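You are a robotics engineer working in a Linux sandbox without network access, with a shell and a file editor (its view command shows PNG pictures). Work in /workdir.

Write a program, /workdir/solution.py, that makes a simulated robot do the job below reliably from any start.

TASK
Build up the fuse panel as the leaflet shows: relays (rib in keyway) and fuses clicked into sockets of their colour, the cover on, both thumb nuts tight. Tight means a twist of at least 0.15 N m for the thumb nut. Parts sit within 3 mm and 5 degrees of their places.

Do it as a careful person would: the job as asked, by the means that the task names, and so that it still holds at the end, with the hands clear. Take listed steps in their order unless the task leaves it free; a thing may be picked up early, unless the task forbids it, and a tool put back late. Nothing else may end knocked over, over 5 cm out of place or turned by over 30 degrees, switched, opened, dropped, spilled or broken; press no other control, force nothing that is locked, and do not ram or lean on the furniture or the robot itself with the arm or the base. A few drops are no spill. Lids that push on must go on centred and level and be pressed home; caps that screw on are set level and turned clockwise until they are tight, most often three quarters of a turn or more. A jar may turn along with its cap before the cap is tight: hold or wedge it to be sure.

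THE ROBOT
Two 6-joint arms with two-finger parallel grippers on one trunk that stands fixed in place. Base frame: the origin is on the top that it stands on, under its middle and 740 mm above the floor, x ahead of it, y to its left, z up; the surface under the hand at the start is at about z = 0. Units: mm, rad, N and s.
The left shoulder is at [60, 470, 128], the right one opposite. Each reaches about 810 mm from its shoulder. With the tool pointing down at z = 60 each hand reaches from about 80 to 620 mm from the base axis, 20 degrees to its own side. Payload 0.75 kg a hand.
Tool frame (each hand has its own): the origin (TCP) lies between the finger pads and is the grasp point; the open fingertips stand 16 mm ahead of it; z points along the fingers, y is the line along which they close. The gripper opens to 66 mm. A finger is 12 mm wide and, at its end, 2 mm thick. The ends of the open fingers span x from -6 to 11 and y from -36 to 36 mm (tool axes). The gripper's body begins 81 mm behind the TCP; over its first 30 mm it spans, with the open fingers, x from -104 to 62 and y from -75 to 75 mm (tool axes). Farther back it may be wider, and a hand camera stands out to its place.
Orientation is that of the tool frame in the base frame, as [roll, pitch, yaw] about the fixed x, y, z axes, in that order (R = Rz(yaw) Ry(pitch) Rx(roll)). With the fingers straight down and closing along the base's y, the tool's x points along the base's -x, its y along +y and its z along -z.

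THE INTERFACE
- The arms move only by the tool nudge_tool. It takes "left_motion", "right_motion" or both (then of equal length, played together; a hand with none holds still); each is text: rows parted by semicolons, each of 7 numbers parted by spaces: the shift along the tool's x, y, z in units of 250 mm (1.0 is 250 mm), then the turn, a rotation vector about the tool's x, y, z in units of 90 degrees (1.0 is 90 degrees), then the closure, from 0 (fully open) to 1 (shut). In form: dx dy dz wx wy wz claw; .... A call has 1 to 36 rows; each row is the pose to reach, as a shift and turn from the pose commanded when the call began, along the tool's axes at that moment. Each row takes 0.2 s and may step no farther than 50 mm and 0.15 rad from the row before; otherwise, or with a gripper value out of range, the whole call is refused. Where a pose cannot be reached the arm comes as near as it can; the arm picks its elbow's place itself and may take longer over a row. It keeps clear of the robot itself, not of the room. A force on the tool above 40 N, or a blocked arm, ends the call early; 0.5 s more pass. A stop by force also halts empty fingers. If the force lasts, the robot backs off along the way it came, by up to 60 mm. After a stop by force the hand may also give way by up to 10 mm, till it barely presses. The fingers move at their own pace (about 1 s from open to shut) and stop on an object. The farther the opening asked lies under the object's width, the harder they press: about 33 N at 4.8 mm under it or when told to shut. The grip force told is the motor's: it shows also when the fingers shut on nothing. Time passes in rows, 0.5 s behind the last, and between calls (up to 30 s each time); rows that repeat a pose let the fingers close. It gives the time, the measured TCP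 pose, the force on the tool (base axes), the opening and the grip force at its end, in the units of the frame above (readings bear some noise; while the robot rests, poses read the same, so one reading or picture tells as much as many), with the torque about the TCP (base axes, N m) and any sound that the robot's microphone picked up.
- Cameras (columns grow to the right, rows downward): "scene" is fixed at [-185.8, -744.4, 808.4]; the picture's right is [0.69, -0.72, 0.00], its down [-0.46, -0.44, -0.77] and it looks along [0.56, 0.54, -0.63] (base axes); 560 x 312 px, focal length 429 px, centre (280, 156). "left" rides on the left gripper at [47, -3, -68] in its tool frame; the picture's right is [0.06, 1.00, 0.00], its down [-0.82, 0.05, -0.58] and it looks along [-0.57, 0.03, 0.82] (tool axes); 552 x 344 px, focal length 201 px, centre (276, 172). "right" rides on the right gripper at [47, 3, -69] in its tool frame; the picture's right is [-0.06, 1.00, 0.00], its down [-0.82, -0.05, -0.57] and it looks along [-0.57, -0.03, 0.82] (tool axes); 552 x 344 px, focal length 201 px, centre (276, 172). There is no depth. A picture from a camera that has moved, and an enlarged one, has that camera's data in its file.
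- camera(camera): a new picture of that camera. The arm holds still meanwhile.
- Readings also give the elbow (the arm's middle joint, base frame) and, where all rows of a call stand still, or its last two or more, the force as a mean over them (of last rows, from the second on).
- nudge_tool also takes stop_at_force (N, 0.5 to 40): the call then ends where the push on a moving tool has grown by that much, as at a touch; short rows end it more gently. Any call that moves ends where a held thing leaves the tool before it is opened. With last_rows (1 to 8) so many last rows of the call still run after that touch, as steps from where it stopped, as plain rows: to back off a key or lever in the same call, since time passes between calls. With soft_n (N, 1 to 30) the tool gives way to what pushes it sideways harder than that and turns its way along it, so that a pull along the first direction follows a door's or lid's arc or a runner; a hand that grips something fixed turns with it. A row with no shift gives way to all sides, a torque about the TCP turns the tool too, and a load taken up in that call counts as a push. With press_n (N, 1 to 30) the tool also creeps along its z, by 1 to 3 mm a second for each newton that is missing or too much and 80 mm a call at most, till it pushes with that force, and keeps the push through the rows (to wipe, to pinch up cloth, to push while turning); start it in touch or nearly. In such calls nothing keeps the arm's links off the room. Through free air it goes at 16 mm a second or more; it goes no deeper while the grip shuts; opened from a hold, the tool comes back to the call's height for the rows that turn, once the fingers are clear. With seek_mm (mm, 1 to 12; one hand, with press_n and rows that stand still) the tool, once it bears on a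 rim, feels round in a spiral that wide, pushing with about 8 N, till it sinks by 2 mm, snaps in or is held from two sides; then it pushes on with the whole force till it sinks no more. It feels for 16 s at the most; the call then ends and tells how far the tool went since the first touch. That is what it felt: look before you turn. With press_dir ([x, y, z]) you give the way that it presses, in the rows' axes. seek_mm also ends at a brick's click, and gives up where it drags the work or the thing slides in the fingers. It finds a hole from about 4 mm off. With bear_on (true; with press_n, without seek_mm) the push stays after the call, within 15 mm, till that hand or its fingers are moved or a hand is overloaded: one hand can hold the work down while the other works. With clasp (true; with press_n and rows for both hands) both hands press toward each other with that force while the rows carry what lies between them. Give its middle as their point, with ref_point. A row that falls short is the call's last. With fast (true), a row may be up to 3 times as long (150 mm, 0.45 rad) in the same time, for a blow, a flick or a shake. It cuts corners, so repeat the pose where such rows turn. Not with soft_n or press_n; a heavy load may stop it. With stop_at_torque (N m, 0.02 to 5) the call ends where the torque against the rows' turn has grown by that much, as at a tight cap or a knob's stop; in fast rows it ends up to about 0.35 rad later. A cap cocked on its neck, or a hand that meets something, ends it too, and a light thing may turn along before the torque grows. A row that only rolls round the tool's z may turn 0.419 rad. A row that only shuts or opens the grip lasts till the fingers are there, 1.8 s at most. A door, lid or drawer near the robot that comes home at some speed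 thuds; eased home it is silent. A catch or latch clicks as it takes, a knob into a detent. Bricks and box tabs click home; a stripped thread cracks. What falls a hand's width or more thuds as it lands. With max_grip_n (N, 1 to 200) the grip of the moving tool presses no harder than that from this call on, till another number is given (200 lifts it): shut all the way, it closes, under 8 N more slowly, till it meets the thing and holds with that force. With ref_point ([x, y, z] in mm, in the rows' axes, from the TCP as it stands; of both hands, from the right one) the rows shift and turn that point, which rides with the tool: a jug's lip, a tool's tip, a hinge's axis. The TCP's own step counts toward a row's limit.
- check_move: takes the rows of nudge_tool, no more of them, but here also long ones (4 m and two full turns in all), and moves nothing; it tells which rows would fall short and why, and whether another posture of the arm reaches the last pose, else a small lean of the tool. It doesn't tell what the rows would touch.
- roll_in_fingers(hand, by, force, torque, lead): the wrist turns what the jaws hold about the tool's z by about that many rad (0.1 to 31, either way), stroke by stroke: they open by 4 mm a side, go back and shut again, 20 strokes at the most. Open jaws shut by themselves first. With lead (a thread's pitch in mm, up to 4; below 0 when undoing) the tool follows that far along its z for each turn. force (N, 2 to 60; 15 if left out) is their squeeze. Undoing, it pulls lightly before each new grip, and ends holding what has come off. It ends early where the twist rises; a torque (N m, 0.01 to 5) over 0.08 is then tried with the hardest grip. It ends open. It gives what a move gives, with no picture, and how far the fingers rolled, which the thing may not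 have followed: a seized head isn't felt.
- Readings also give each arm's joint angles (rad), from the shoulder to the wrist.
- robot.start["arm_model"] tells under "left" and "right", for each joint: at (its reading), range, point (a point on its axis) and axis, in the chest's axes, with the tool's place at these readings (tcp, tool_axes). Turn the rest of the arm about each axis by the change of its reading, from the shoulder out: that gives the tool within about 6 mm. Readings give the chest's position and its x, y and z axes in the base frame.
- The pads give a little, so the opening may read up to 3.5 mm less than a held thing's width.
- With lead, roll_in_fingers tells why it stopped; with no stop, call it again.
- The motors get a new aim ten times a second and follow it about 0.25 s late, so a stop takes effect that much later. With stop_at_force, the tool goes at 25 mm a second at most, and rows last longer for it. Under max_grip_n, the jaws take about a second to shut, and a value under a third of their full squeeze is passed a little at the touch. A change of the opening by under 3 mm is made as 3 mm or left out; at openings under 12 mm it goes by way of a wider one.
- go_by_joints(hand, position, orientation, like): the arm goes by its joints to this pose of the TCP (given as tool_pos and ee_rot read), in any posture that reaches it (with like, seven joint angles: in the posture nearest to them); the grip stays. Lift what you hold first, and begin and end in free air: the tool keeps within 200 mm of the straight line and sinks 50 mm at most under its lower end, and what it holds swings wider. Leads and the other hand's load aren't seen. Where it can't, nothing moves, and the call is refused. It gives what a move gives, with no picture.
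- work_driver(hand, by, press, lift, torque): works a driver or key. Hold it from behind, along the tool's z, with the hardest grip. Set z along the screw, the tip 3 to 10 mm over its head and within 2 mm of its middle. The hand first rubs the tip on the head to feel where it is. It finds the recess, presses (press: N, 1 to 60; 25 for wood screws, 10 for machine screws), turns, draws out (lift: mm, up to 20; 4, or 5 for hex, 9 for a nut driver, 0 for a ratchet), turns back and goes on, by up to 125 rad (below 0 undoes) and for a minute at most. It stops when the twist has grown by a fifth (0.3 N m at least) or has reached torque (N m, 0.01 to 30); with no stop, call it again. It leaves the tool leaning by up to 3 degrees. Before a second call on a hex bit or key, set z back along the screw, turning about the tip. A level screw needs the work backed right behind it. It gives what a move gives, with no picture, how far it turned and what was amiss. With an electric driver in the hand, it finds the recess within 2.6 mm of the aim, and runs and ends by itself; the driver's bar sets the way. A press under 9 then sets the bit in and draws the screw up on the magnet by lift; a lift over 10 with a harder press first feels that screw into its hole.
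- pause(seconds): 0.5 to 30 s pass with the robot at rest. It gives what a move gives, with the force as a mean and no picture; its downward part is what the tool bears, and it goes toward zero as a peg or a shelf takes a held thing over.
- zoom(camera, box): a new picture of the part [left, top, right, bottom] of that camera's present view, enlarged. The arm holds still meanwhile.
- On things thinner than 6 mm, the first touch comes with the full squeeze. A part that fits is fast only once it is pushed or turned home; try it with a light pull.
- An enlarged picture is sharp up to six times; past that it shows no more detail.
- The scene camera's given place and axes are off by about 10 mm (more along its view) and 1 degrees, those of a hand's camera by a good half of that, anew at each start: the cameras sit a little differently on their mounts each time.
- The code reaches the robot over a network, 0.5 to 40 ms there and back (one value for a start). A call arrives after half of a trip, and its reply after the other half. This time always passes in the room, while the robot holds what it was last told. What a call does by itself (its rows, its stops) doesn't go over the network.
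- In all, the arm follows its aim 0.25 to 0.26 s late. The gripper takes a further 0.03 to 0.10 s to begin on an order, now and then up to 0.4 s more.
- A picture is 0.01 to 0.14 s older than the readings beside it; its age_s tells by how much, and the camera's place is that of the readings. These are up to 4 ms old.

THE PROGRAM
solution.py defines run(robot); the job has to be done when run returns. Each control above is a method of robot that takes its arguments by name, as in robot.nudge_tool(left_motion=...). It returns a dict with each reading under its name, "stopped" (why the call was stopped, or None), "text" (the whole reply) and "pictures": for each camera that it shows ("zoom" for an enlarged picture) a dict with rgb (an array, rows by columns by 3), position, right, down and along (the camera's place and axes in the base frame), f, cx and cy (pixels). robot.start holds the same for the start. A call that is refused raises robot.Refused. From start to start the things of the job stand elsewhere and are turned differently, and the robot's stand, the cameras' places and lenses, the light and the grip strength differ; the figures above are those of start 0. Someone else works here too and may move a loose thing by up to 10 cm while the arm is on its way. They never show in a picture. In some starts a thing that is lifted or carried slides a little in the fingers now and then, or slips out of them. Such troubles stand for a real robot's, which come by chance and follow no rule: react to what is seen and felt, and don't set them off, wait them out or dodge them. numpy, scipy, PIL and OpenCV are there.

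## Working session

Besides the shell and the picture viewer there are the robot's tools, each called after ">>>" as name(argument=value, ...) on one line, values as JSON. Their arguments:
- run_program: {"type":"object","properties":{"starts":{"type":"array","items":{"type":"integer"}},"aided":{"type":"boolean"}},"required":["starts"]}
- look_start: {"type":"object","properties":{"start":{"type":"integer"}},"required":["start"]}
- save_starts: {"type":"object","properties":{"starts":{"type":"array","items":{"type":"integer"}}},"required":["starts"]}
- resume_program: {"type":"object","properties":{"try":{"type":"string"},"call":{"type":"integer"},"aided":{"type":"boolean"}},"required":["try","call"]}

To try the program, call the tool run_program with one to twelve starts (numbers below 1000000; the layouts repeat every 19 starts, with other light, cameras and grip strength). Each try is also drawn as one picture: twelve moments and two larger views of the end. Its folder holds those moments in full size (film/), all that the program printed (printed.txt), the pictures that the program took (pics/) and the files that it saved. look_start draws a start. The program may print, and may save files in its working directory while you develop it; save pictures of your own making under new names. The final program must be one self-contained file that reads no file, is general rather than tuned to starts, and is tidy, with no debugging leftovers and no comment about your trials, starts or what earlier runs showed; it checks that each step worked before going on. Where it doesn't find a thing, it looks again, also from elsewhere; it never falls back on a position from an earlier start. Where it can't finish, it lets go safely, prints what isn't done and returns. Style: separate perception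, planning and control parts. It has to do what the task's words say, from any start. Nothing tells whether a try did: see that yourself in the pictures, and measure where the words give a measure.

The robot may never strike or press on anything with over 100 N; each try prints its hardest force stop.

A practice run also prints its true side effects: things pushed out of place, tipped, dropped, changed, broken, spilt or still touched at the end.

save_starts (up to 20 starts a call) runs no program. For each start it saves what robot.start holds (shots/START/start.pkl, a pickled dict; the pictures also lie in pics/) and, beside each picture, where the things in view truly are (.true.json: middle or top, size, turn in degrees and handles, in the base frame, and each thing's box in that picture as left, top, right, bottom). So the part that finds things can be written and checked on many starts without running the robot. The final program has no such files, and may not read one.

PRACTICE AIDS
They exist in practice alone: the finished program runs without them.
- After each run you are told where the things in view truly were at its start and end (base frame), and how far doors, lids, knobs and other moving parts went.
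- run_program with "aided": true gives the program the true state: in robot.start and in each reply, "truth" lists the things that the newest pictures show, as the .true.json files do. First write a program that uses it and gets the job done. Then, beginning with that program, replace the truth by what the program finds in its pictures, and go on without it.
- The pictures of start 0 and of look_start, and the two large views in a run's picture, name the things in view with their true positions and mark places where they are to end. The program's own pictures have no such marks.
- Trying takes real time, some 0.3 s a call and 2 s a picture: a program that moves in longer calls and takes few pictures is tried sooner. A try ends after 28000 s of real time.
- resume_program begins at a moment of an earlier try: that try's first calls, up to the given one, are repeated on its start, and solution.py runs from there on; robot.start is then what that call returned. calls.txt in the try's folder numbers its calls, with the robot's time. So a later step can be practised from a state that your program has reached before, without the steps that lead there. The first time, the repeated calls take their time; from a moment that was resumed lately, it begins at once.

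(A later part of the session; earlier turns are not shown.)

```bash
cd /workdir; cat h.py hooks.py hf.py cfg.py
```

```text
"""Dev harness: logging, overlays, checkpoints."""
import fp
from dev import *
ALL=[FUSE,RELAY,NUT,COVER,LEAFLET,*RACKS]
class P(pickle.Pickler):
    def persistent_id(s,o):
        if isinstance(o,Kind): return ALL.index(o)
        if isinstance(o,Spy): return 'robot'
def load(path,robot=None):
    class U(pickle.Unpickler):
        def persistent_load(s,i): return robot if i=='robot' else ALL[i]
    job,n=U(open(path,'rb')).load()
    fresh=Scene()
    for k,v in vars(fresh).items():
        if not hasattr(job.scene,k): setattr(job.scene,k,v)
    sc=job.scene
    if not hasattr(job,'doubts'): job.doubts=[]
    for p,q in zip(sc.places,fresh.places):
        for k,v in vars(q).items():
            if k not in('filled','fast','presses') or not hasattr(p,k): setattr(p,k,v)
    if hasattr(sc,'sockets'):
        for o,p in zip(sc.sockets,sc.places): p.filled=o.filled; p.fast=getattr(o,'clicked',False)
        sc.places[17].filled=getattr(sc,'covered',False); del sc.sockets
        for t in sc.of_kind(NUT): t.pose=frame(None,[*t.place[:2],10])
    return job,n
def save(job,path,n): P(open(path,'wb')).dump((job,n))
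class Spy:
    def __init__(s,r): s.r=r; s.Refused=r.Refused; s.start=r.start; s.n=0; s.t=0; s.wall=0; s.truth=[]; s.pics=0; s.last={}
    def __getattr__(s,n):
        f=getattr(s.r,n)
        def g(**k):
            t=time.time(); o=f(**k); s.wall+=time.time()-t; s.n+=1; s.t=o.get('time_s',s.t); s.last=o
            if n in('zoom','camera'): s.truth=o.get('truth') or []; s.pics+=1
            if o.get('heard'): log('   heard',o['heard'],n)
            if o.get('stopped'): log('   STOP',n,str(o['stopped'])[:150])
            elif 'as far as' in o.get('text',''): log('   SHORT',n)
            return o
        return g
SENDS=[]; R=[None]; T0=time.time(); N=[0]; LOG=[None]
def log(*a):
    if LOG[0] is None: LOG[0]=open('log.txt','w',buffering=1)
    print(f'{R[0].n if R[0] else 0}',*a,file=LOG[0])
def snap(view,things,tag,panel=None):
    im=bgr(view)
    for t in things:
        for b in t.boxes(): wire(im,view,b)
    if panel is not None: dots(im,view,apply(panel,LABEL_OUTLINE[0]),r=.7)
    n=R[0].n if R[0] else 0
    cv2.imwrite(f'd{n:04d}_{tag.split()[0]}.jpg',text(im,f'{n} {tag}'))
def rel(T): v=untwist(T); return f'{v[:3].round(1)} {np.degrees(v[3:]).round(1)}'
def wrap(owner,name):
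    def deco(g):
        f=getattr(owner,name); setattr(owner,name,lambda *a,**k: g(f,*a,**k)); return g
    return deco
def keep(name,obj):
    with open(name+'.pkl','wb') as f: P(f).dump(obj)
def small(v):
    v=copy.copy(v); v.rgb=v.rgb.astype(np.float16); v.clear=v.clear.astype(np.uint8); v.arm=None; return v
def unkeep(path):
    class U(pickle.Unpickler):
        def persistent_load(s,i): return None if i=='robot' else ALL[i]
    def fix(o):
        if isinstance(o,View): o.rgb=o.rgb.astype(np.float32); o.clear=o.clear.astype(np.float32)
        elif isinstance(o,(list,tuple)): [fix(x) for x in o]
        return o
    return fix(U(open(path,'rb')).load())
def install():
    import hooks; hooks.install()
def run(robot):
    robot=R[0]=Spy(robot); cfg=json.load(open('/workdir/tmp/cfg.json')); install()
    s=int(os.getcwd().split('start')[-1]); state=cfg.get('state','').replace('%',str(s))
    try:
        if robot.start.get('time_s',0)>1:
            job,robot.n=load('/workdir/'+state,robot)
            t=max(a.reading['time_s'] for a in job.arms)
            if abs(t-robot.start['time_s'])>8: print('STATE MISMATCH',t,robot.start['time_s'])
        else:
            job=Job(robot); job.attempt(job.get_bearings)
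        exec(cfg['do'],dict(globals(),job=job,robot=robot))
    except SystemExit as e: print('EXIT',e)
    finally:
        try: save(job,f'state{robot.n:04d}.pkl',robot.n); keep('sends',SENDS)
        except Exception as e: print(e)
        print(f'calls {robot.n} sim {robot.t:.0f} wall {time.time()-T0:.0f} in calls {robot.wall:.0f} pics {robot.pics}')
from h import *
def install():
    @wrap(Job,'attempt')
    def _(f,job,step,*a):
        save(job,f'state{R[0].n:04d}.pkl',R[0].n); log(f'== {step.__name__} sim {R[0].t:.0f} wall {time.time()-T0:.0f}')
        return f(job,step,*a)
    @wrap(Trouble,'__init__')
    def _(f,s,*a): log('  TROUBLE',*a); return f(s,*a)
    @wrap(Scene,'update')
    def _(f,sc,views,close=False):
        t=time.time(); keep(f'upd{R[0].n:04d}',([small(v) for v in views],sc,close)) if len(views)<3 else 0
        f(sc,views,close)
        if len(views)<3:
            for v in views: snap(v,sc.things+sc.fixtures,'update')
        seen=[t for t in sc.things if max(v.shows(t.place) for v in views)>.5]
        log(f'  update {time.time()-t:.1f}s',[f'{t.colour[:2]}{t.kind.name[0]} {t.score:.2f} {t.place.round().astype(int)}' for t in seen],'missing',[f'{c} {k.name}' for c,k in sc.missing(sc.things)])
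    @wrap(fp,'find_again')
    def _(f,view,thing,*a):
        r=f(view,thing,*a); snap(view,[r],f'hover {r.score:.2f}'); log(f'  hover {r.score:.2f}',rel(inv(thing.pose)@r.pose)); keep(f'hov{R[0].n:04d}',(small(view),thing)); return r
    @wrap(fp,'fit_in_hand')
    def _(f,views,thing,grip):
        g,s=f(views,thing,grip); snap(views[-1],[Thing(thing.kind,'',views[-1].tool@g)],f'hand {s:.2f}'); log(f'  hand {s:.2f}',rel(inv(grip)@g))
        keep(f'hand{R[0].n:04d}',([small(v) for v in views],thing,grip)); return g,s
    @wrap(fp,'fit_labels')
    def _(f,views,guess,reaches,*a):
        r=f(views,guess,reaches,*a)
        if len(reaches)==4: snap(views[0],[],f'sight {r.matched}',r.pose); log(f'  labels {r.matched} {r.share:.2f}',rel(inv(guess)@r.pose))
        return r
    @wrap(Job,'take')
    def _(f,job,m):
        T=m.thing.pose@m.hold.tool
        log(f' take {m.thing} {m.thing.place.round()} {m.arm.side} cost {m.cost:.1f} open {m.opening:.0f} tilt {np.degrees(np.arccos(-T[2,2])):.0f} ->',m.place or (m.goal[:3,3].round() if m.goal is not None else None))
        f(job,m); log('  width',m.arm.width)
    @wrap(Arm,'settle')
    def _(f,arm,goal,*a):
        n=R[0].n; r=f(arm,goal,*a); log(f'   settle x{R[0].n-n} {(arm.pose[:3,3]-goal[:3,3]).round(1)} F {arm.force}'); return r
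    @wrap(Arm,'press')
    def _(f,arm,at,force,*a):
        r=f(arm,at,force,*a); log(f'   press {norm(force):.0f} z {at[2,3]:.1f} moved {(arm.pose[:3,3]-at[:3,3]).round(1)} F {arm.force} w {arm.width}'); return r
    for name in('push_in','lower_onto_studs','start_thread'):
        @wrap(Fitting,name)
        def _(f,s,name=name):
            r=f(s); log(' ',name,r,rel(inv(s.seat)@s.arm.pose@s.grip),'z0',s.at(0)[2,3].round(1)); return r
    for name in('insert','put_cover_on','screw_on'):
        @wrap(Job,name)
        def _(f,job,m):
            f(job,m); log('  FITTED',m.place,m.place.fast)
    @wrap(Arm,'click')
    def _(f,arm,top):
        r=f(arm,top); log('  click',r,arm.side,'lean',np.degrees(np.arccos(-arm.pose[2,2])).round(),'off',(arm.pose-top)[:3,3].round(1)); return r
    @wrap(Arm,'screw')
    def _(f,arm):
        r=f(arm); log('  screw',r,arm.reading.get('fingers rolled'),arm.pose[:3,3].round(1),arm.width,arm.q[5].round(2)); return r
    @wrap(Arm,'roll')
    def _(f,arm,*a):
        r=f(arm,*a); log('   roll',a[0],arm.pose[:3,3].round(1),'q5',arm.q[5].round(3),'lag',(arm.aim-arm.read_joints())[5].round(3),arm.reading[arm.side+'_ft_torque'],arm.width); return r
    @wrap(Arm,'withstands')
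    def _(f,arm,t):
        n=R[0].n; q=arm.q[5]; r=f(arm,t); log('  withstands',r,R[0].n-n,'turned',(arm.q[5]-q).round(3),'lag',(arm.aim-arm.read_joints())[5].round(3),arm.reading[arm.side+'_ft_torque'],arm.width); return r
    @wrap(Job,'slide')
    def _(f,job,t,arm,tool,shift):
        log(' slide',t,t.place.round(),arm.side,shift.round(),'tilt',np.degrees(np.arccos(-tool[2,2])).round()); f(job,t,arm,tool,shift)
    @wrap(Job,'put_away')
    def _(f,job,arm): log(' put away',arm.load); f(job,arm)
    @wrap(Arm,'send')
    def _(f,arm,aims,**k):
        r=f(arm,aims,**k); SENDS.append((R[0].n,arm.side,arm.aim.copy(),arm.read_joints(),arm.force,np.array(arm.reading[arm.side+'_ft_torque']),arm.offsets.copy())); return r
from h import *
from scipy.spatial import ConvexHull

@functools.cache
def creases(kind, step=2.0):
    """Points along the edges of a kind's body and trimmings: place, direction, and the normals of the two faces."""
    rows = []
    for corners in [kind.body] + [box.corners() for box, _, _ in kind.trimmings if kind.name == "fuse"]:
        hull = ConvexHull(corners)
        for one, others in enumerate(hull.neighbors):
            for other in others[others > one]:
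                normals = hull.equations[[one, other], :3]
                a, b = corners[np.intersect1d(hull.simplices[one], hull.simplices[other])]
                count = round(norm(b - a) / step) * (normals[0] @ normals[1] < 0.9)
                rows += [(a + (b - a) * (k + 0.5) / count, (b - a) / norm(b - a), *normals) for k in range(count)]
    return tuple(np.array(column, np.float32) for column in zip(*rows))

def lasting_edges(views):
    """Thin edges that all the views have in common, upright ones and level ones; strong ones count 1."""
    maps = []
    for upright in (1, 0):
        slopes = []
        for view in views:
            smooth = cv2.GaussianBlur(np.log(view.rgb + 12), (0, 0), 1.2 + 1.3 * (1 - upright), sigmaY=1.2 + 0.6 * upright)
            slopes.append(norm(cv2.Sobel(smooth, -1, upright, 1 - upright)) / 8)
        slope = np.min(slopes, 0)
        crest = slope >= cv2.dilate(slope, np.ones((3 - 2 * upright, 1 + 2 * upright)))
        maps.append(crest * slope ** 2 / (slope ** 2 + 0.013 ** 2))
    return maps

def fit_in_hand2(views, thing, grip):
    lens = copy.copy(views[-1])
    lens.pose = inv(lens.tool) @ lens.pose
    edges, scale = lasting_edges(views), lens.f / lens.depth(grip[:3, 3])
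    points, tangents, *normals = creases(thing.kind)
    level = abs(tangents @ grip[1, :3]) > 0.7
    sight = (grip[:3, 3] - lens.eye) * [1, 0, 1]
    sight /= norm(sight)
    axes = np.array([np.cross(Y, sight), Y, sight])
    half = thing.kind.size / 2 - 0.3
    of_body = (abs(points) < half + 0.4).all(1)
    coloured = np.mean([likeness(view.rgb, thing.colour, 0.5) for view in views], 0)
    coloured = 0.4 + 0.6 * ramp(cv2.dilate(cv2.blur(coloured, (5, 5)), np.ones((int(2 * scale) | 1,) * 2)), 0.1, 0.6)

    def rate(turn, shifts, maps):
        R = rot(Y, turn) @ grip[:3, :3]
        places = grip[:3, 3] + shifts @ axes
        toward = ((lens.eye - places) @ R)[:, None].astype(np.float32) - points
        seen = np.logical_or(*((toward * normal).sum(-1) > 0 for normal in normals))
        ends = np.array([(side * half - points) / (toward + 1e-6) for side in (-1, 1)])
        seen &= (ends.min(0).max(-1) > ends.max(0).min(-1)) | (ends.max(0).min(-1) < 0.02)
        uv = lens.pixels(places[:, None] + points @ R.T)
        found = np.where(level, sample(maps[1], uv), sample(maps[0], uv))
        found = found * np.where(of_body, sample(coloured, uv), 0.7)
        seen = seen * norm(np.cross(toward, tangents)) / norm(toward)
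        odd = np.minimum(norm(shifts / [3, 0.8, 1.5]) ** 2 + (turn / deg(4)) ** 2, 9 + norm(shifts / [6, 0.8, 3]) ** 2)
        return ((found - 0.35) * seen).sum(1) - 0.5 * odd, (found * seen).sum(1) / seen.sum(1)

    best = [(0, 0, 0.0, np.zeros(3))]
    for blur, keep, steps, counts in ((0.5, 6, (4, 0.7, 0.8, 3), (6, 14, 2, 1)), (0.3, 3, (1.5, 0.3, 0.3, 1), (2, 2, 2, 2)), (0.18, 1, (0.6, 0.12, 0.15, 0.4), (2, 2, 1, 2))):
        maps = [np.minimum(cv2.GaussianBlur(one, (0, 0), blur * scale) * 2.5 * blur * scale, 1) for one in edges]
        turns, *lines = [np.arange(-n, n + 1) * step for step, n in zip(steps, counts)]
        grid, found = np.stack(np.meshgrid(*lines), -1).reshape(-1, 3), []
        for (_, _, turn, shift), by in itertools.product(best, deg(turns)):
            merit, share = rate(turn + by, shift + grid, maps)
            k = merit.argmax()
            found.append((merit[k], share[k], turn + by, shift + grid[k]))
        best = sorted(found, key=lambda one: -one[0])[:keep]
    merit, share, turn, shift = best[0]
    global LAST; LAST=(merit,np.degrees(turn),shift)
    return frame(rot(Y, turn) @ grip[:3, :3], grip[:3, 3] + shift @ axes), share

def overlay(views,thing,g,tag):
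    v=copy.copy(views[-1]); v.pose=inv(v.tool)@v.pose; im=bgr(v)
    pts,_,n1,n2=creases(thing.kind); to=apply(inv(g),v.eye)-pts; seen=((to*n1).sum(1)>0)|((to*n2).sum(1)>0)
    for u in v.pixels(apply(g,pts[seen])): cv2.circle(im,tuple(np.int32(u*16)),20,(255,0,255),-1,cv2.LINE_AA,4)
    return text(im,tag)
if __name__=='__main__':
    ims=[]
    for n in sys.argv[1:]:
        views,thing,grip=unkeep(f'tmp/hands/{n}.pkl'); t=time.time()
        g,s=fit_in_hand2(views,thing,grip); print(n,f'{s:.2f} {LAST[0]:.0f} turn {LAST[1]:.1f}',LAST[2].round(1),f'{time.time()-t:.1f}s')
        ims.append(overlay(views,thing,g,n))
    sheet(ims,3)
import json,sys
json.dump({'state':sys.argv[1],'do':sys.argv[2]},open('/workdir/tmp/cfg.json','w'))
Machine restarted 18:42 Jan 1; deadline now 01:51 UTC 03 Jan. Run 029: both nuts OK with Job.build
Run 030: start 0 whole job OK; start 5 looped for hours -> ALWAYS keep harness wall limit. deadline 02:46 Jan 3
```

```bash
cd /workdir; ls runs; du -sh runs; for s in 0 1 2 3 4 5 6 7; do echo "== $s"; grep -a "TROUBLE" runs/030_start$s/log.txt | sed 's/^[0-9]* *TROUBLE//' | cut -c1-70 | sort | uniq -c | sort -rn | head -8; done; cat ev.py; cat t13.py; cat dev.py | head -60
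```

```text
002_start17
003_start0
004_start0
005_start0
006_start0
007_start0
008_start0
008_start2
008_start29
009_start0
010_start0
011_start0
011_start15
011_start9
012_start0
012_start19
012_start38
013_start0
014_start0
015_start0
016_start0
017_start0
018_start0
019_start1
019_start2
019_start3
019_start4
019_start5
019_start6
019_start7
019_start8
019_start9
020_start0
021_start0
022_start0
023_start0
024_start0
025_start0
026_start0
027_start0
028_start0
029_start0
030_start0
030_start1
030_start2
030_start3
030_start4
030_start5
030_start6
030_start7
7.2G	runs
== 0
      1  the white relay does not lie as expected [545.25 187.85  14.02]
      1  the red fuse does not go into its place
      1  the blue relay does not lie as expected [450.36  64.17  14.01]
== 1
      3  the white relay in row 1, place 4 from the right did not click
      3  the purple relay in row 1, place 3 from the right did not click
      3  the blue relay in row 1, place 1 from the right did not click
      1  the white relay in row 1, place 4 from the right has to be put in aga
      1  the purple relay in row 1, place 3 from the right has to be put in ag
      1  the blue relay in row 1, place 1 from the right has to be put in agai
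      1  the blue fuse does not go into its place
== 2
      1  the yellow fuse does not go into its place
      1  the right thumb nut came off its stud [278.91 -69.6   77.5 ]
      1  the orange fuse does not go into its place
      1  the green fuse does not lie as expected [439.76 133.55   4.5 ]
      1  the dark thumb nut does not lie as expected [130. -60.  10.]
      1  the blue fuse does not go into its place
== 3
      1  the yellow fuse does not lie as expected [124.27 136.55   4.52]
      1  the yellow fuse does not lie as expected [124.19 136.28   4.51]
      1  the yellow fuse does not lie as expected [124.07 136.55   4.51]
      1  the yellow fuse does not lie as expected [124.02 136.64   4.52]
      1  the yellow fuse does not lie as expected [123.98 136.52   4.51]
      1  the yellow fuse does not lie as expected [123.51 136.33   4.51]
      1  the yellow fuse does not lie as expected [123.46 136.38   4.51]
      1  the yellow fuse does not lie as expected [123.43 136.32   4.51]
== 4
      2  the green fuse does not go into its place
      1  the fingers missed the blue fuse [623.65 181.94   4.49]
      1  the fingers missed the blue fuse [619.34 174.13   4.49]
      1  the fingers missed the blue fuse [618.98 176.49   4.49]
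      1  the fingers missed the blue fuse [612.76 169.28   4.49]
      1  the fingers missed the blue fuse [611.64 200.82   4.48]
      1  the fingers missed the blue fuse [611.33 178.1    4.49]
      1  the fingers missed the blue fuse [605.33 180.66   4.48]
== 5
      2  the blue fuse does not go into its place
      1  the green fuse does not go into its place
      1  the blue relay does not lie as expected [ 91.86 106.02  14.01]
== 6
     34  the green fuse does not lie as expected [265.76  -7.79  47.5 ]
      3  the green fuse in row 2, place 6 from the right did not click
      1  the yellow fuse does not go into its place
      1  the green fuse in row 2, place 6 from the right has to be put in agai
      1  the green fuse does not lie as expected [393.82  11.86   4.52]
      1  the green fuse does not lie as expected [162.15  32.23   4.51]
      1  the green fuse does not lie as expected [161.32  31.54   4.52]
      1  the green fuse does not lie as expected [161.3   31.19   4.5 ]
== 7
     34  the red fuse does not lie as expected [ 225.19 -103.1    47.5 ]
      3  the red fuse in row 3, place 2 from the right did not click
      2  the red fuse does not go into its place
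      1  the red fuse in row 3, place 2 from the right has to be put in again
      1  the fingers missed the purple relay [469.59  21.25  13.94]
      1  the blue relay does not lie as expected [ 55.97 294.15  14.  ]
"""ev.py RUN: table of insertion tries"""
import sys,glob,re
for f in sorted(glob.glob(f'runs/{int(sys.argv[1]):03d}_start*/log.txt')):
    s=f.split('start')[1].split('/')[0]; take=hand=lab=''
    for l in open(f):
        l=l.rstrip(); w=l.split()
        if len(w)<2: continue
        if w[1]=='take': m=re.search(r'take (\w+) (\w+).*\] (left|right).*tilt (\d+) -> (.*)',l); take=f"{m[1][:3]} {m[2][:3]} {m[3][0]} t{m[4]} "+''.join(re.findall(r'(?:row|place) (\d)',m[5])) if m else l
        if w[1]=='hand': hand=' '.join(w[2:])
        if w[1]=='labels': lab=' '.join(w[2:]).split(']')[0]+']'
        if w[1] in('push_in','lower_onto_studs','start_thread'):
            if len(sys.argv)<3 or w[2]==sys.argv[2]: print(s,w[0],take,'|',hand,'|',lab,'|',' '.join(w[2:]).split(']')[0].replace('[ ','[')+']')
import glob,re,sys,collections
out=collections.defaultdict(list)
for f in sorted(glob.glob(f'runs/{int(sys.argv[1]):03d}_start*/log.txt')):
    s=f.split('start')[1].split('/')[0]; cur=None; F=0; pend=None
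    for l in open(f):
        w=l.split()
        if len(w)<3: continue
        if w[1]=='take': kind=w[3]
        if w[1]=='press' and w[2]!='0': F=w[2]
        if w[1]=='hand': F='0'
        if w[1]=='push_in' and w[2]=='True': pend=(kind,float(l.split('[')[1].split(']')[0].split()[2]),F)
        if w[1]=='FITTED' and w[-1]=='True' and pend: out[pend[0]].append(f's{s}:{pend[1]}@{pend[2]}!'); pend=None
        if w[1]=='click' and pend: out[pend[0]].append(f"s{s}:{pend[1]}@{pend[2]}>{'' if w[2]=='True' else 'NO'}{l.split('[')[1].split(']')[0].split()[2]}@{F}"); pend=None
for k,v in out.items(): print(k,' '.join(v))
from fp import *
import json,glob,pickle,sys,os,time
np.set_printoptions(suppress=True,linewidth=200,precision=2,legacy='1.25')
def pic(path):
    d=json.load(open(path[:-4]+'.json')); d['rgb']=cv2.imread(path)[:,:,::-1]; return d
def bgr(view,scale=1,gamma=1):
    im=(255*np.clip(view.rgb[:,:,::-1].astype(np.float32)/255,0,1)**gamma).astype(np.uint8)
    return cv2.resize(im,None,fx=scale,fy=scale,interpolation=cv2.INTER_CUBIC if scale>1 else cv2.INTER_AREA)
def dots(im,view,P,col=(0,255,255),r=1):
    s=im.shape[1]/view.size[0]
    for u in (view.pixels(np.atleast_2d(P))+.5)*s-.5:
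        if abs(u).max()<5000: cv2.circle(im,tuple(int(v*16) for v in u),int(16*r),col,-1,cv2.LINE_AA,4)
    return im
def wire(im,view,box,col=(0,255,255)):
    s=im.shape[1]/view.size[0]; C=box.corners()
    if view.depth(C).min()<5: return im
    u=(((view.pixels(C)+.5)*s-.5)*16).astype(int)
    for i in range(8):
        for b in (1,2,4):
            if not i&b: cv2.line(im,tuple(map(int,u[i])),tuple(map(int,u[i|b])),col,1,cv2.LINE_AA,4)
    return im
def text(im,s,y=14): cv2.putText(im,s,(3,y),0,.45,(0,0,0),3); cv2.putText(im,s,(3,y),0,.45,(0,255,255),1); return im
def sheet(ims,cols,out='/workdir/tmp/g.png'):
    H=max(i.shape[0] for i in ims);W=max(i.shape[1] for i in ims)
    ims=[cv2.copyMakeBorder(i,0,H-i.shape[0],0,W-i.shape[1],cv2.BORDER_CONSTANT) for i in ims]
    while len(ims)%cols: ims.append(np.zeros_like(ims[0]))
    cv2.imwrite(out,np.vstack([np.hstack(ims[i:i+cols]) for i in range(0,len(ims),cols)]))
def data(run,s):
    d=pickle.load(open(f'/workdir/runs/{run:03d}_start{s}/data.pkl','rb'))
    for v in [v for vs in d['survey'] for v in vs]+[v for t,vs in d['close'] for v in vs]: v.rgb=v.rgb.astype(np.float32); v.clear=getattr(v,'clear',np.ones(v.rgb.shape[:2],np.float32))
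    return d
def loadlog(d):
    out=[]
    with open(d+'/log.pkl','rb') as f:
        while True:
            try: out.append(pickle.load(f))
            except EOFError: return out
def mosaic(views,xr,yr,z=0,s=1,grid=50,T=np.eye(4),gamma=1):
    x=np.arange(xr[1],xr[0],-1/s); y=np.arange(yr[1],yr[0],-1/s)
    P=apply(T,np.stack(np.broadcast_arrays(x[:,None],y[None,:],z),-1)); out=np.zeros(P.shape,np.float32); best=np.full(P.shape[:2],1e9)
    for v in views:
        uv=v.pixels(P); d=norm(P[...,:2]-v.eye[:2])/v.eye[2]
        ok=v.holds(uv)&(v.depth(P)>10)&(d<best)
        if hasattr(v,'tool'):
            m=np.zeros(v.rgb.shape[:2],np.uint8); F=finger_sections(v.width)
            for sg in (1,-1): cv2.fillConvexPoly(m,cv2.convexHull(v.pixels(apply(v.tool,F[:11].reshape(-1,3)*[1,sg,1])).astype(np.int32)),1)
            ok&=sample(cv2.dilate(m,np.ones((9,9))),uv)==0
        out[ok]=sample(v.rgb,uv)[ok]; best[ok]=d[ok]
    im=(255*np.clip(out/255,0,1)**gamma).astype(np.uint8)[:,:,::-1].copy()
    for t in range(int(np.ceil(xr[0]/grid))*grid,int(xr[1]),grid):
        u=min(int(round((xr[1]-t)*s)),len(x)-1); im[u,::5]=(0,255,255); cv2.putText(im,str(t),(2,u+4),0,.35,(0,255,255))
    for t in range(int(np.ceil(yr[0]/grid))*grid,int(yr[1]),grid):
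        u=min(int(round((yr[1]-t)*s)),len(y)-1); im[::5,u]=(0,255,255); cv2.putText(im,str(t),(u-10,10),0,.35,(0,255,255))
    return im

def show(view,thing,size=40,cell=.35,label=''):
    sp=view.spotlight(thing.place,size,cell); im=bgr(sp)
    for b in thing.boxes(): wire(im,sp,b)
    return text(im,label)
def centre(th):
```

```bash
cd /workdir; sed -n 1,140p runs/030_start0/log.txt | cut -c1-200
```

```text
0 == get_bearings sim 0 wall 0
127   update 68.4s ['yef 0.91 [167 -66   5]', 'blf 0.90 [136 180   5]', 'ref 0.90 [118 -32   4]', 'orf 0.89 [403  -5   4]', 'yef 0.89 [174  87   5]', 'grf 0.89 [370 118   5]', 'grf 0.87 [170 297   4]'
127 == advance sim 148 wall 213
131   update 3.0s ['pur 0.83 [438 430  14]'] missing []
131 == advance sim 182 wall 240
131  take purple relay [438. 430.  14.] left cost 0.8 open 45 tilt 0 -> [90. 80. 14.]
134   hover 0.76 [ 0.2 -0.  -0.2] [ 0.   0.6 -0. ]
135    settle x0 [0.3 0.1 0.4] F [ 0.5 -0.7  1.9]
137    settle x1 [0.7 0.  0. ] F [ 2.4 -0.1 -0.1]
139   width 29.7
141    settle x0 [-0.7 -0.5  0.4] F [ 0.3 -0.7  1. ]
144 == advance sim 202 wall 270
144  take purple relay [90. 80. 14.] right cost 0.7 open 45 tilt 49 -> purple relay in row 1, place 3 from the right
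148   hover 0.72 [ 0.4 -0.   1. ] [-0.   2.9 -0.1]
151    settle x2 [ 1.  -0.2 -0.2] F [ 0.1  2.8 -1.4]
158    settle x6 [-0.6  0.2 -0.3] F [-1.1 -0.3 -2. ]
160   width 29.7
165   hand 0.69 [-0.6 -1.1  0.1] [-0.4  0.5  0.2]
166   labels 120 0.66 [ 0.1  0.1 -0.2] [-0. -0. -0.]
175    settle x8 [-0.3  0.1 -0.2] F [ 0.1  0.  -2.9]
177    press 10 z 70.1 moved [ 0.2 -1.  -2.5] F [1.1 3.  5.5] w 29.9
178    press 16 z 67.5 moved [ 0.2 -0.9 -1.1] F [ 2.8  2.1 12.9] w 29.7
179    press 22 z 66.4 moved [ 0.4 -1.  -1.2] F [ 1.2  0.9 19.4] w 29.7
180    press 0 z 65.2 moved [ 0.1 -0.1 -0.1] F [-0.8 -2.2 -2.2] w 29.7
180   push_in True [-0.5  1.1  5.8] [-0.   0.4  0.6] z0 59.3
182   FITTED purple relay in row 1, place 3 from the right False
182 == advance sim 250 wall 322
188    settle x3 [-0.2  0.2 -0.1] F [-1.3 -2.1 -2.4]
190    press 15 z 79.3 moved [ 0.7  0.8 -0. ] F [ 0.4  0.9 15.8] w 0.0
191    press 22 z 79.3 moved [ 0.1 -0.4 -1.4] F [ 1.7  2.5 20.7] w 0.0
192    heard snap nudge_tool
192    press 28 z 77.9 moved [ 0.  -0.6 -2.5] F [ 1.1 -1.  22.8] w 0.0
193    press 0 z 75.3 moved [0.1 0.3 0.1] F [0.2 2.5 2.6] w 0.0
193   click True right lean 0.0 off [ 0.2 -0.3 -5.4]
194 == advance sim 266 wall 339
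198   update 0.9s ['blr 0.84 [580 348  14]'] missing []
198 == advance sim 275 wall 347
198  take blue relay [580. 348.  14.] left cost 0.8 open 45 tilt 0 -> [90. 80. 14.]
201   hover 0.77 [ 0.1 -0.  -1.1] [ 0.1  0.5 -0. ]
205    settle x3 [ 0.3 -0.3  0.1] F [-0.2 -0.1 -1.6]
210    settle x4 [-0.2 -0.1 -1. ] F [ 6.8 -0.6 -0.1]
212   width 29.7
215    settle x1 [-0.9 -0.2  0.4] F [-0.3 -0.1  2. ]
218 == advance sim 304 wall 377
218  take blue relay [90. 80. 14.] right cost 0.7 open 45 tilt 49 -> blue relay in row 1, place 5 from the right
222   hover 0.76 [ 1.9 -0.1  1.2] [-0.1  0.2 -0. ]
223    settle x0 [-0.1  0.5  0.2] F [0.3 1.4 1.8]
225    settle x1 [0.3 0.4 0.4] F [-1.1 -3.   0.5]
227   width 29.9
232   hand 0.82 [ 0.  -1.2 -0.8] [ 1.8 -0.1  0.3]
233   labels 41 0.72 [ 0.2  0.  -0.2] [-0. -0. -0.]
241    settle x7 [ 0.5 -0.2  0.4] F [0.7 1.2 0. ]
243    press 10 z 69.4 moved [-0.1 -0.8 -2. ] F [0.7 2.6 6.6] w 29.7
244    press 16 z 67.3 moved [ 0.2 -2.  -2.7] F [ 3.5  4.3 11.6] w 29.7
245    press 0 z 64.6 moved [-0.   0.2  0.1] F [-0.3 -2.9  0.1] w 29.7
245   push_in True [-0.1  1.9  5.1] [ 0.4 -0.1  0.5] z0 59.6
247   FITTED blue relay in row 1, place 5 from the right False
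247 == advance sim 343 wall 422
252    settle x1 [0.5 0.6 0.3] F [ 0.8 -0.8  1.6]
254    press 15 z 79.8 moved [ 0.3  0.8 -0.6] F [-0.3  2.  14.7] w 0.0
255    press 22 z 79.2 moved [ 0.6  1.5 -1.2] F [ 0.7 -1.3 20.3] w 0.0
256    heard snap nudge_tool
256    press 28 z 78.0 moved [ 0.7  1.6 -4. ] F [ 1.5 -2.  27.6] w 0.0
257    press 0 z 74.1 moved [ 0.  -0.   0.3] F [ 0.2 -0.6  0.7] w 0.0
257   click True left lean 1.0 off [ 0.7  1.6 -6.4]
258 == advance sim 362 wall 441
262   update 0.8s ['whr 0.87 [339 416  14]'] missing []
262 == advance sim 368 wall 447
262  take white relay [339. 416.  14.] left cost 0.8 open 45 tilt 0 -> [90. 80. 14.]
265   hover 0.84 [ 0.   0.  -1.2] [ 0.1 -0.   0.1]
267    settle x1 [ 0.5 -0.4  0.4] F [ 0.7 -0.4  0.9]
268    settle x0 [0.4 0.  0.3] F [0.  0.3 1.6]
270   width 29.7
273    settle x1 [ 0.4 -0.4  0.4] F [ 0.7 -0.7  1.7]
276 == advance sim 391 wall 472
276  take white relay [90. 80. 14.] right cost 0.7 open 45 tilt 49 -> white relay in row 1, place 2 from the right
280   hover 0.73 [ 0.8 -0.   3.5] [ 0.   0.2 -0.1]
283    settle x2 [ 1.   0.2 -0.3] F [-1.3 -2.3 -0.7]
289    settle x5 [-0.  -0.4 -0.6] F [-0.9  0.9 -0.9]
291   width 29.9
296   hand 0.59 [ 0.7  0.6 -0.9] [-0.8  0.3  0.5]
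297   labels 127 0.73 [ 0.1 -0.1 -0.1] [-0.  -0.  -0.1]
303    settle x5 [0.6 0.1 0.4] F [ 0.   0.3 -1.5]
305    press 10 z 71.2 moved [ 0.2  0.4 -1. ] F [1.4 2.9 4.8] w 29.9
306    press 16 z 70.2 moved [-0.  -0.1 -2.3] F [2.6 3.6 9.8] w 29.9
307    press 22 z 67.9 moved [-0.4 -0.4 -1.5] F [ 1.8  1.7 17.9] w 29.7
308    press 0 z 66.4 moved [-0.2 -0.  -0.3] F [ 0.8  0.8 -1.1] w 29.7
308   push_in True [0.6 0.5 5.6] [0.3 0.1 0.3] z0 60.4
310   FITTED white relay in row 1, place 2 from the right False
310 == advance sim 436 wall 522
316    settle x3 [ 0.6  0.5 -0.7] F [ 1.2  4.2 -0.2]
318    press 15 z 79.5 moved [ 0.8  0.4 -0.3] F [ 0.1 -0.1 14.1] w 0.0
319    press 22 z 79.2 moved [ 0.5 -0.3 -0.4] F [ 0.5 -0.7 20.1] w 0.0
320    heard snap nudge_tool
320    press 28 z 78.8 moved [ 0.6 -0.7 -3.8] F [ 2.7  2.8 26.2] w 0.0
321    press 0 z 75.0 moved [-0.1  0.5 -0. ] F [0.  1.1 0.3] w 0.0
321   click True right lean 0.0 off [ 0.5 -0.1 -5.8]
322 == advance sim 451 wall 538
326   update 1.5s ['blr 0.77 [450  64  14]', 'orf 0.63 [404  -7   5]'] missing []
326 == advance sim 456 wall 544
326  take blue relay [450.  64.  14.] right cost 2.3 open 45 tilt 38 -> [ 130. -140.   14.]
329   hover 0.49 [ 0.2  0.1 -0.5] [ 0.  -0.4  0.1]
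329   TROUBLE the blue relay does not lie as expected [450.36  64.17  14.01]
330 == advance sim 465 wall 554
333   update 1.3s ['grf 0.89 [463 -27   5]', 'yef 0.84 [433 126   5]', 'blr 0.79 [450  64  14]'] missing []
333 == advance sim 471 wall 559
333  take blue relay [450.  64.  14.] left cost 2.3 open 45 tilt 1 -> [90. 80. 14.]
337   hover 0.78 [2.2 0.1 0.3] [ 0.3 -0.   0.1]
341    settle x3 [-0.8  0.1 -1.2] F [ 1.  -1.2 -1.4]
348    settle x6 [-0.4 -0.1  0. ] F [ 4.3 -4.2 -0.9]
350   width 29.7
353    settle x1 [-0.3 -1.   0. ] F [-0.8 -0.8  2. ]
356 == advance sim 507 wall 591
356  take blue relay [90. 80. 14.] right cost 1.8 open 45 tilt 49 -> blue relay in row 1, place 1 from the right
360   hover 0.77 [ 1.8 -0.1  1.1] [-0.1 -0.  -0. ]
364    settle x3 [-0.4 -0.5 -1.3] F [ 0.5  1.6 -0.4]
365    settle x0 [ 0.5 -0.1  0.3] F [ 0.  -0.2  1.4]
367   width 29.7
372   hand 0.85 [-0.1 -0.7  0. ] [-0.2 -0.3  0.2]
373   labels 107 0.71 [ 0.1  0.1 -0.1] [-0. -0. -0.]
377    settle x3 [ 0.4  0.3 -0.4] F [-1.5 -2.  -0.4]
379    press 10 z 69.0 moved [ 0.7 -0.  -1.9] F [2.1 3.4 6. ] w 29.7
380    press 16 z 67.0 moved [ 0.2  0.  -1.3] F [ 1.3  1.4 14.3] w 29.7
381    press 22 z 65.7 moved [ 0.2 -0.5 -1.1] F [ 1.5  1.8 18.6] w 29.7
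382    press 0 z 64.6 moved [-0.  -0.1 -0.1] F [-0.5  0.1  1.1] w 29.7
382   push_in True [-0.2  0.7  5. ] [0.3 0.5 0.1] z0 59.4
384   FITTED blue relay in row 1, place 1 from the right False
384 == advance sim 545 wall 625
388    settle x1 [ 0.7  0.3 -0.8] F [ 1.3  0.8 -0.3]
390    press 15 z 79.3 moved [1.7 0.8 0. ] F [ 0.6  2.1 13.8] w 0.0
391    press 22 z 79.3 moved [ 1.2  0.2 -0.3] F [ 1.2  0.7 18.1] w 0.0
392    heard snap nudge_tool
392    press 28 z 79.0 moved [ 0.5 -1.1 -2.8] F [ 3.9  3.6 22.2] w 0.0
393    press 0 z 76.2 moved [-0.1 -0.2  0.3] F [-1.5 -1.7 -1. ] w 0.0
393   click True right lean 0.0 off [ 0.5 -1.3 -4.3]
394 == advance sim 559 wall 638
398   update 0.9s ['whr 0.88 [545 188  14]', 'ref 0.78 [490 247   5]'] missing []
398 == advance sim 567 wall 644
398  take white relay [545. 188.  14.] left cost 2.2 open 50 tilt 38 -> [ 130. -200.   14.]
401   hover 0.18 [-0.8  0.  -0.9] [ 0.  -0.5 -0. ]
```

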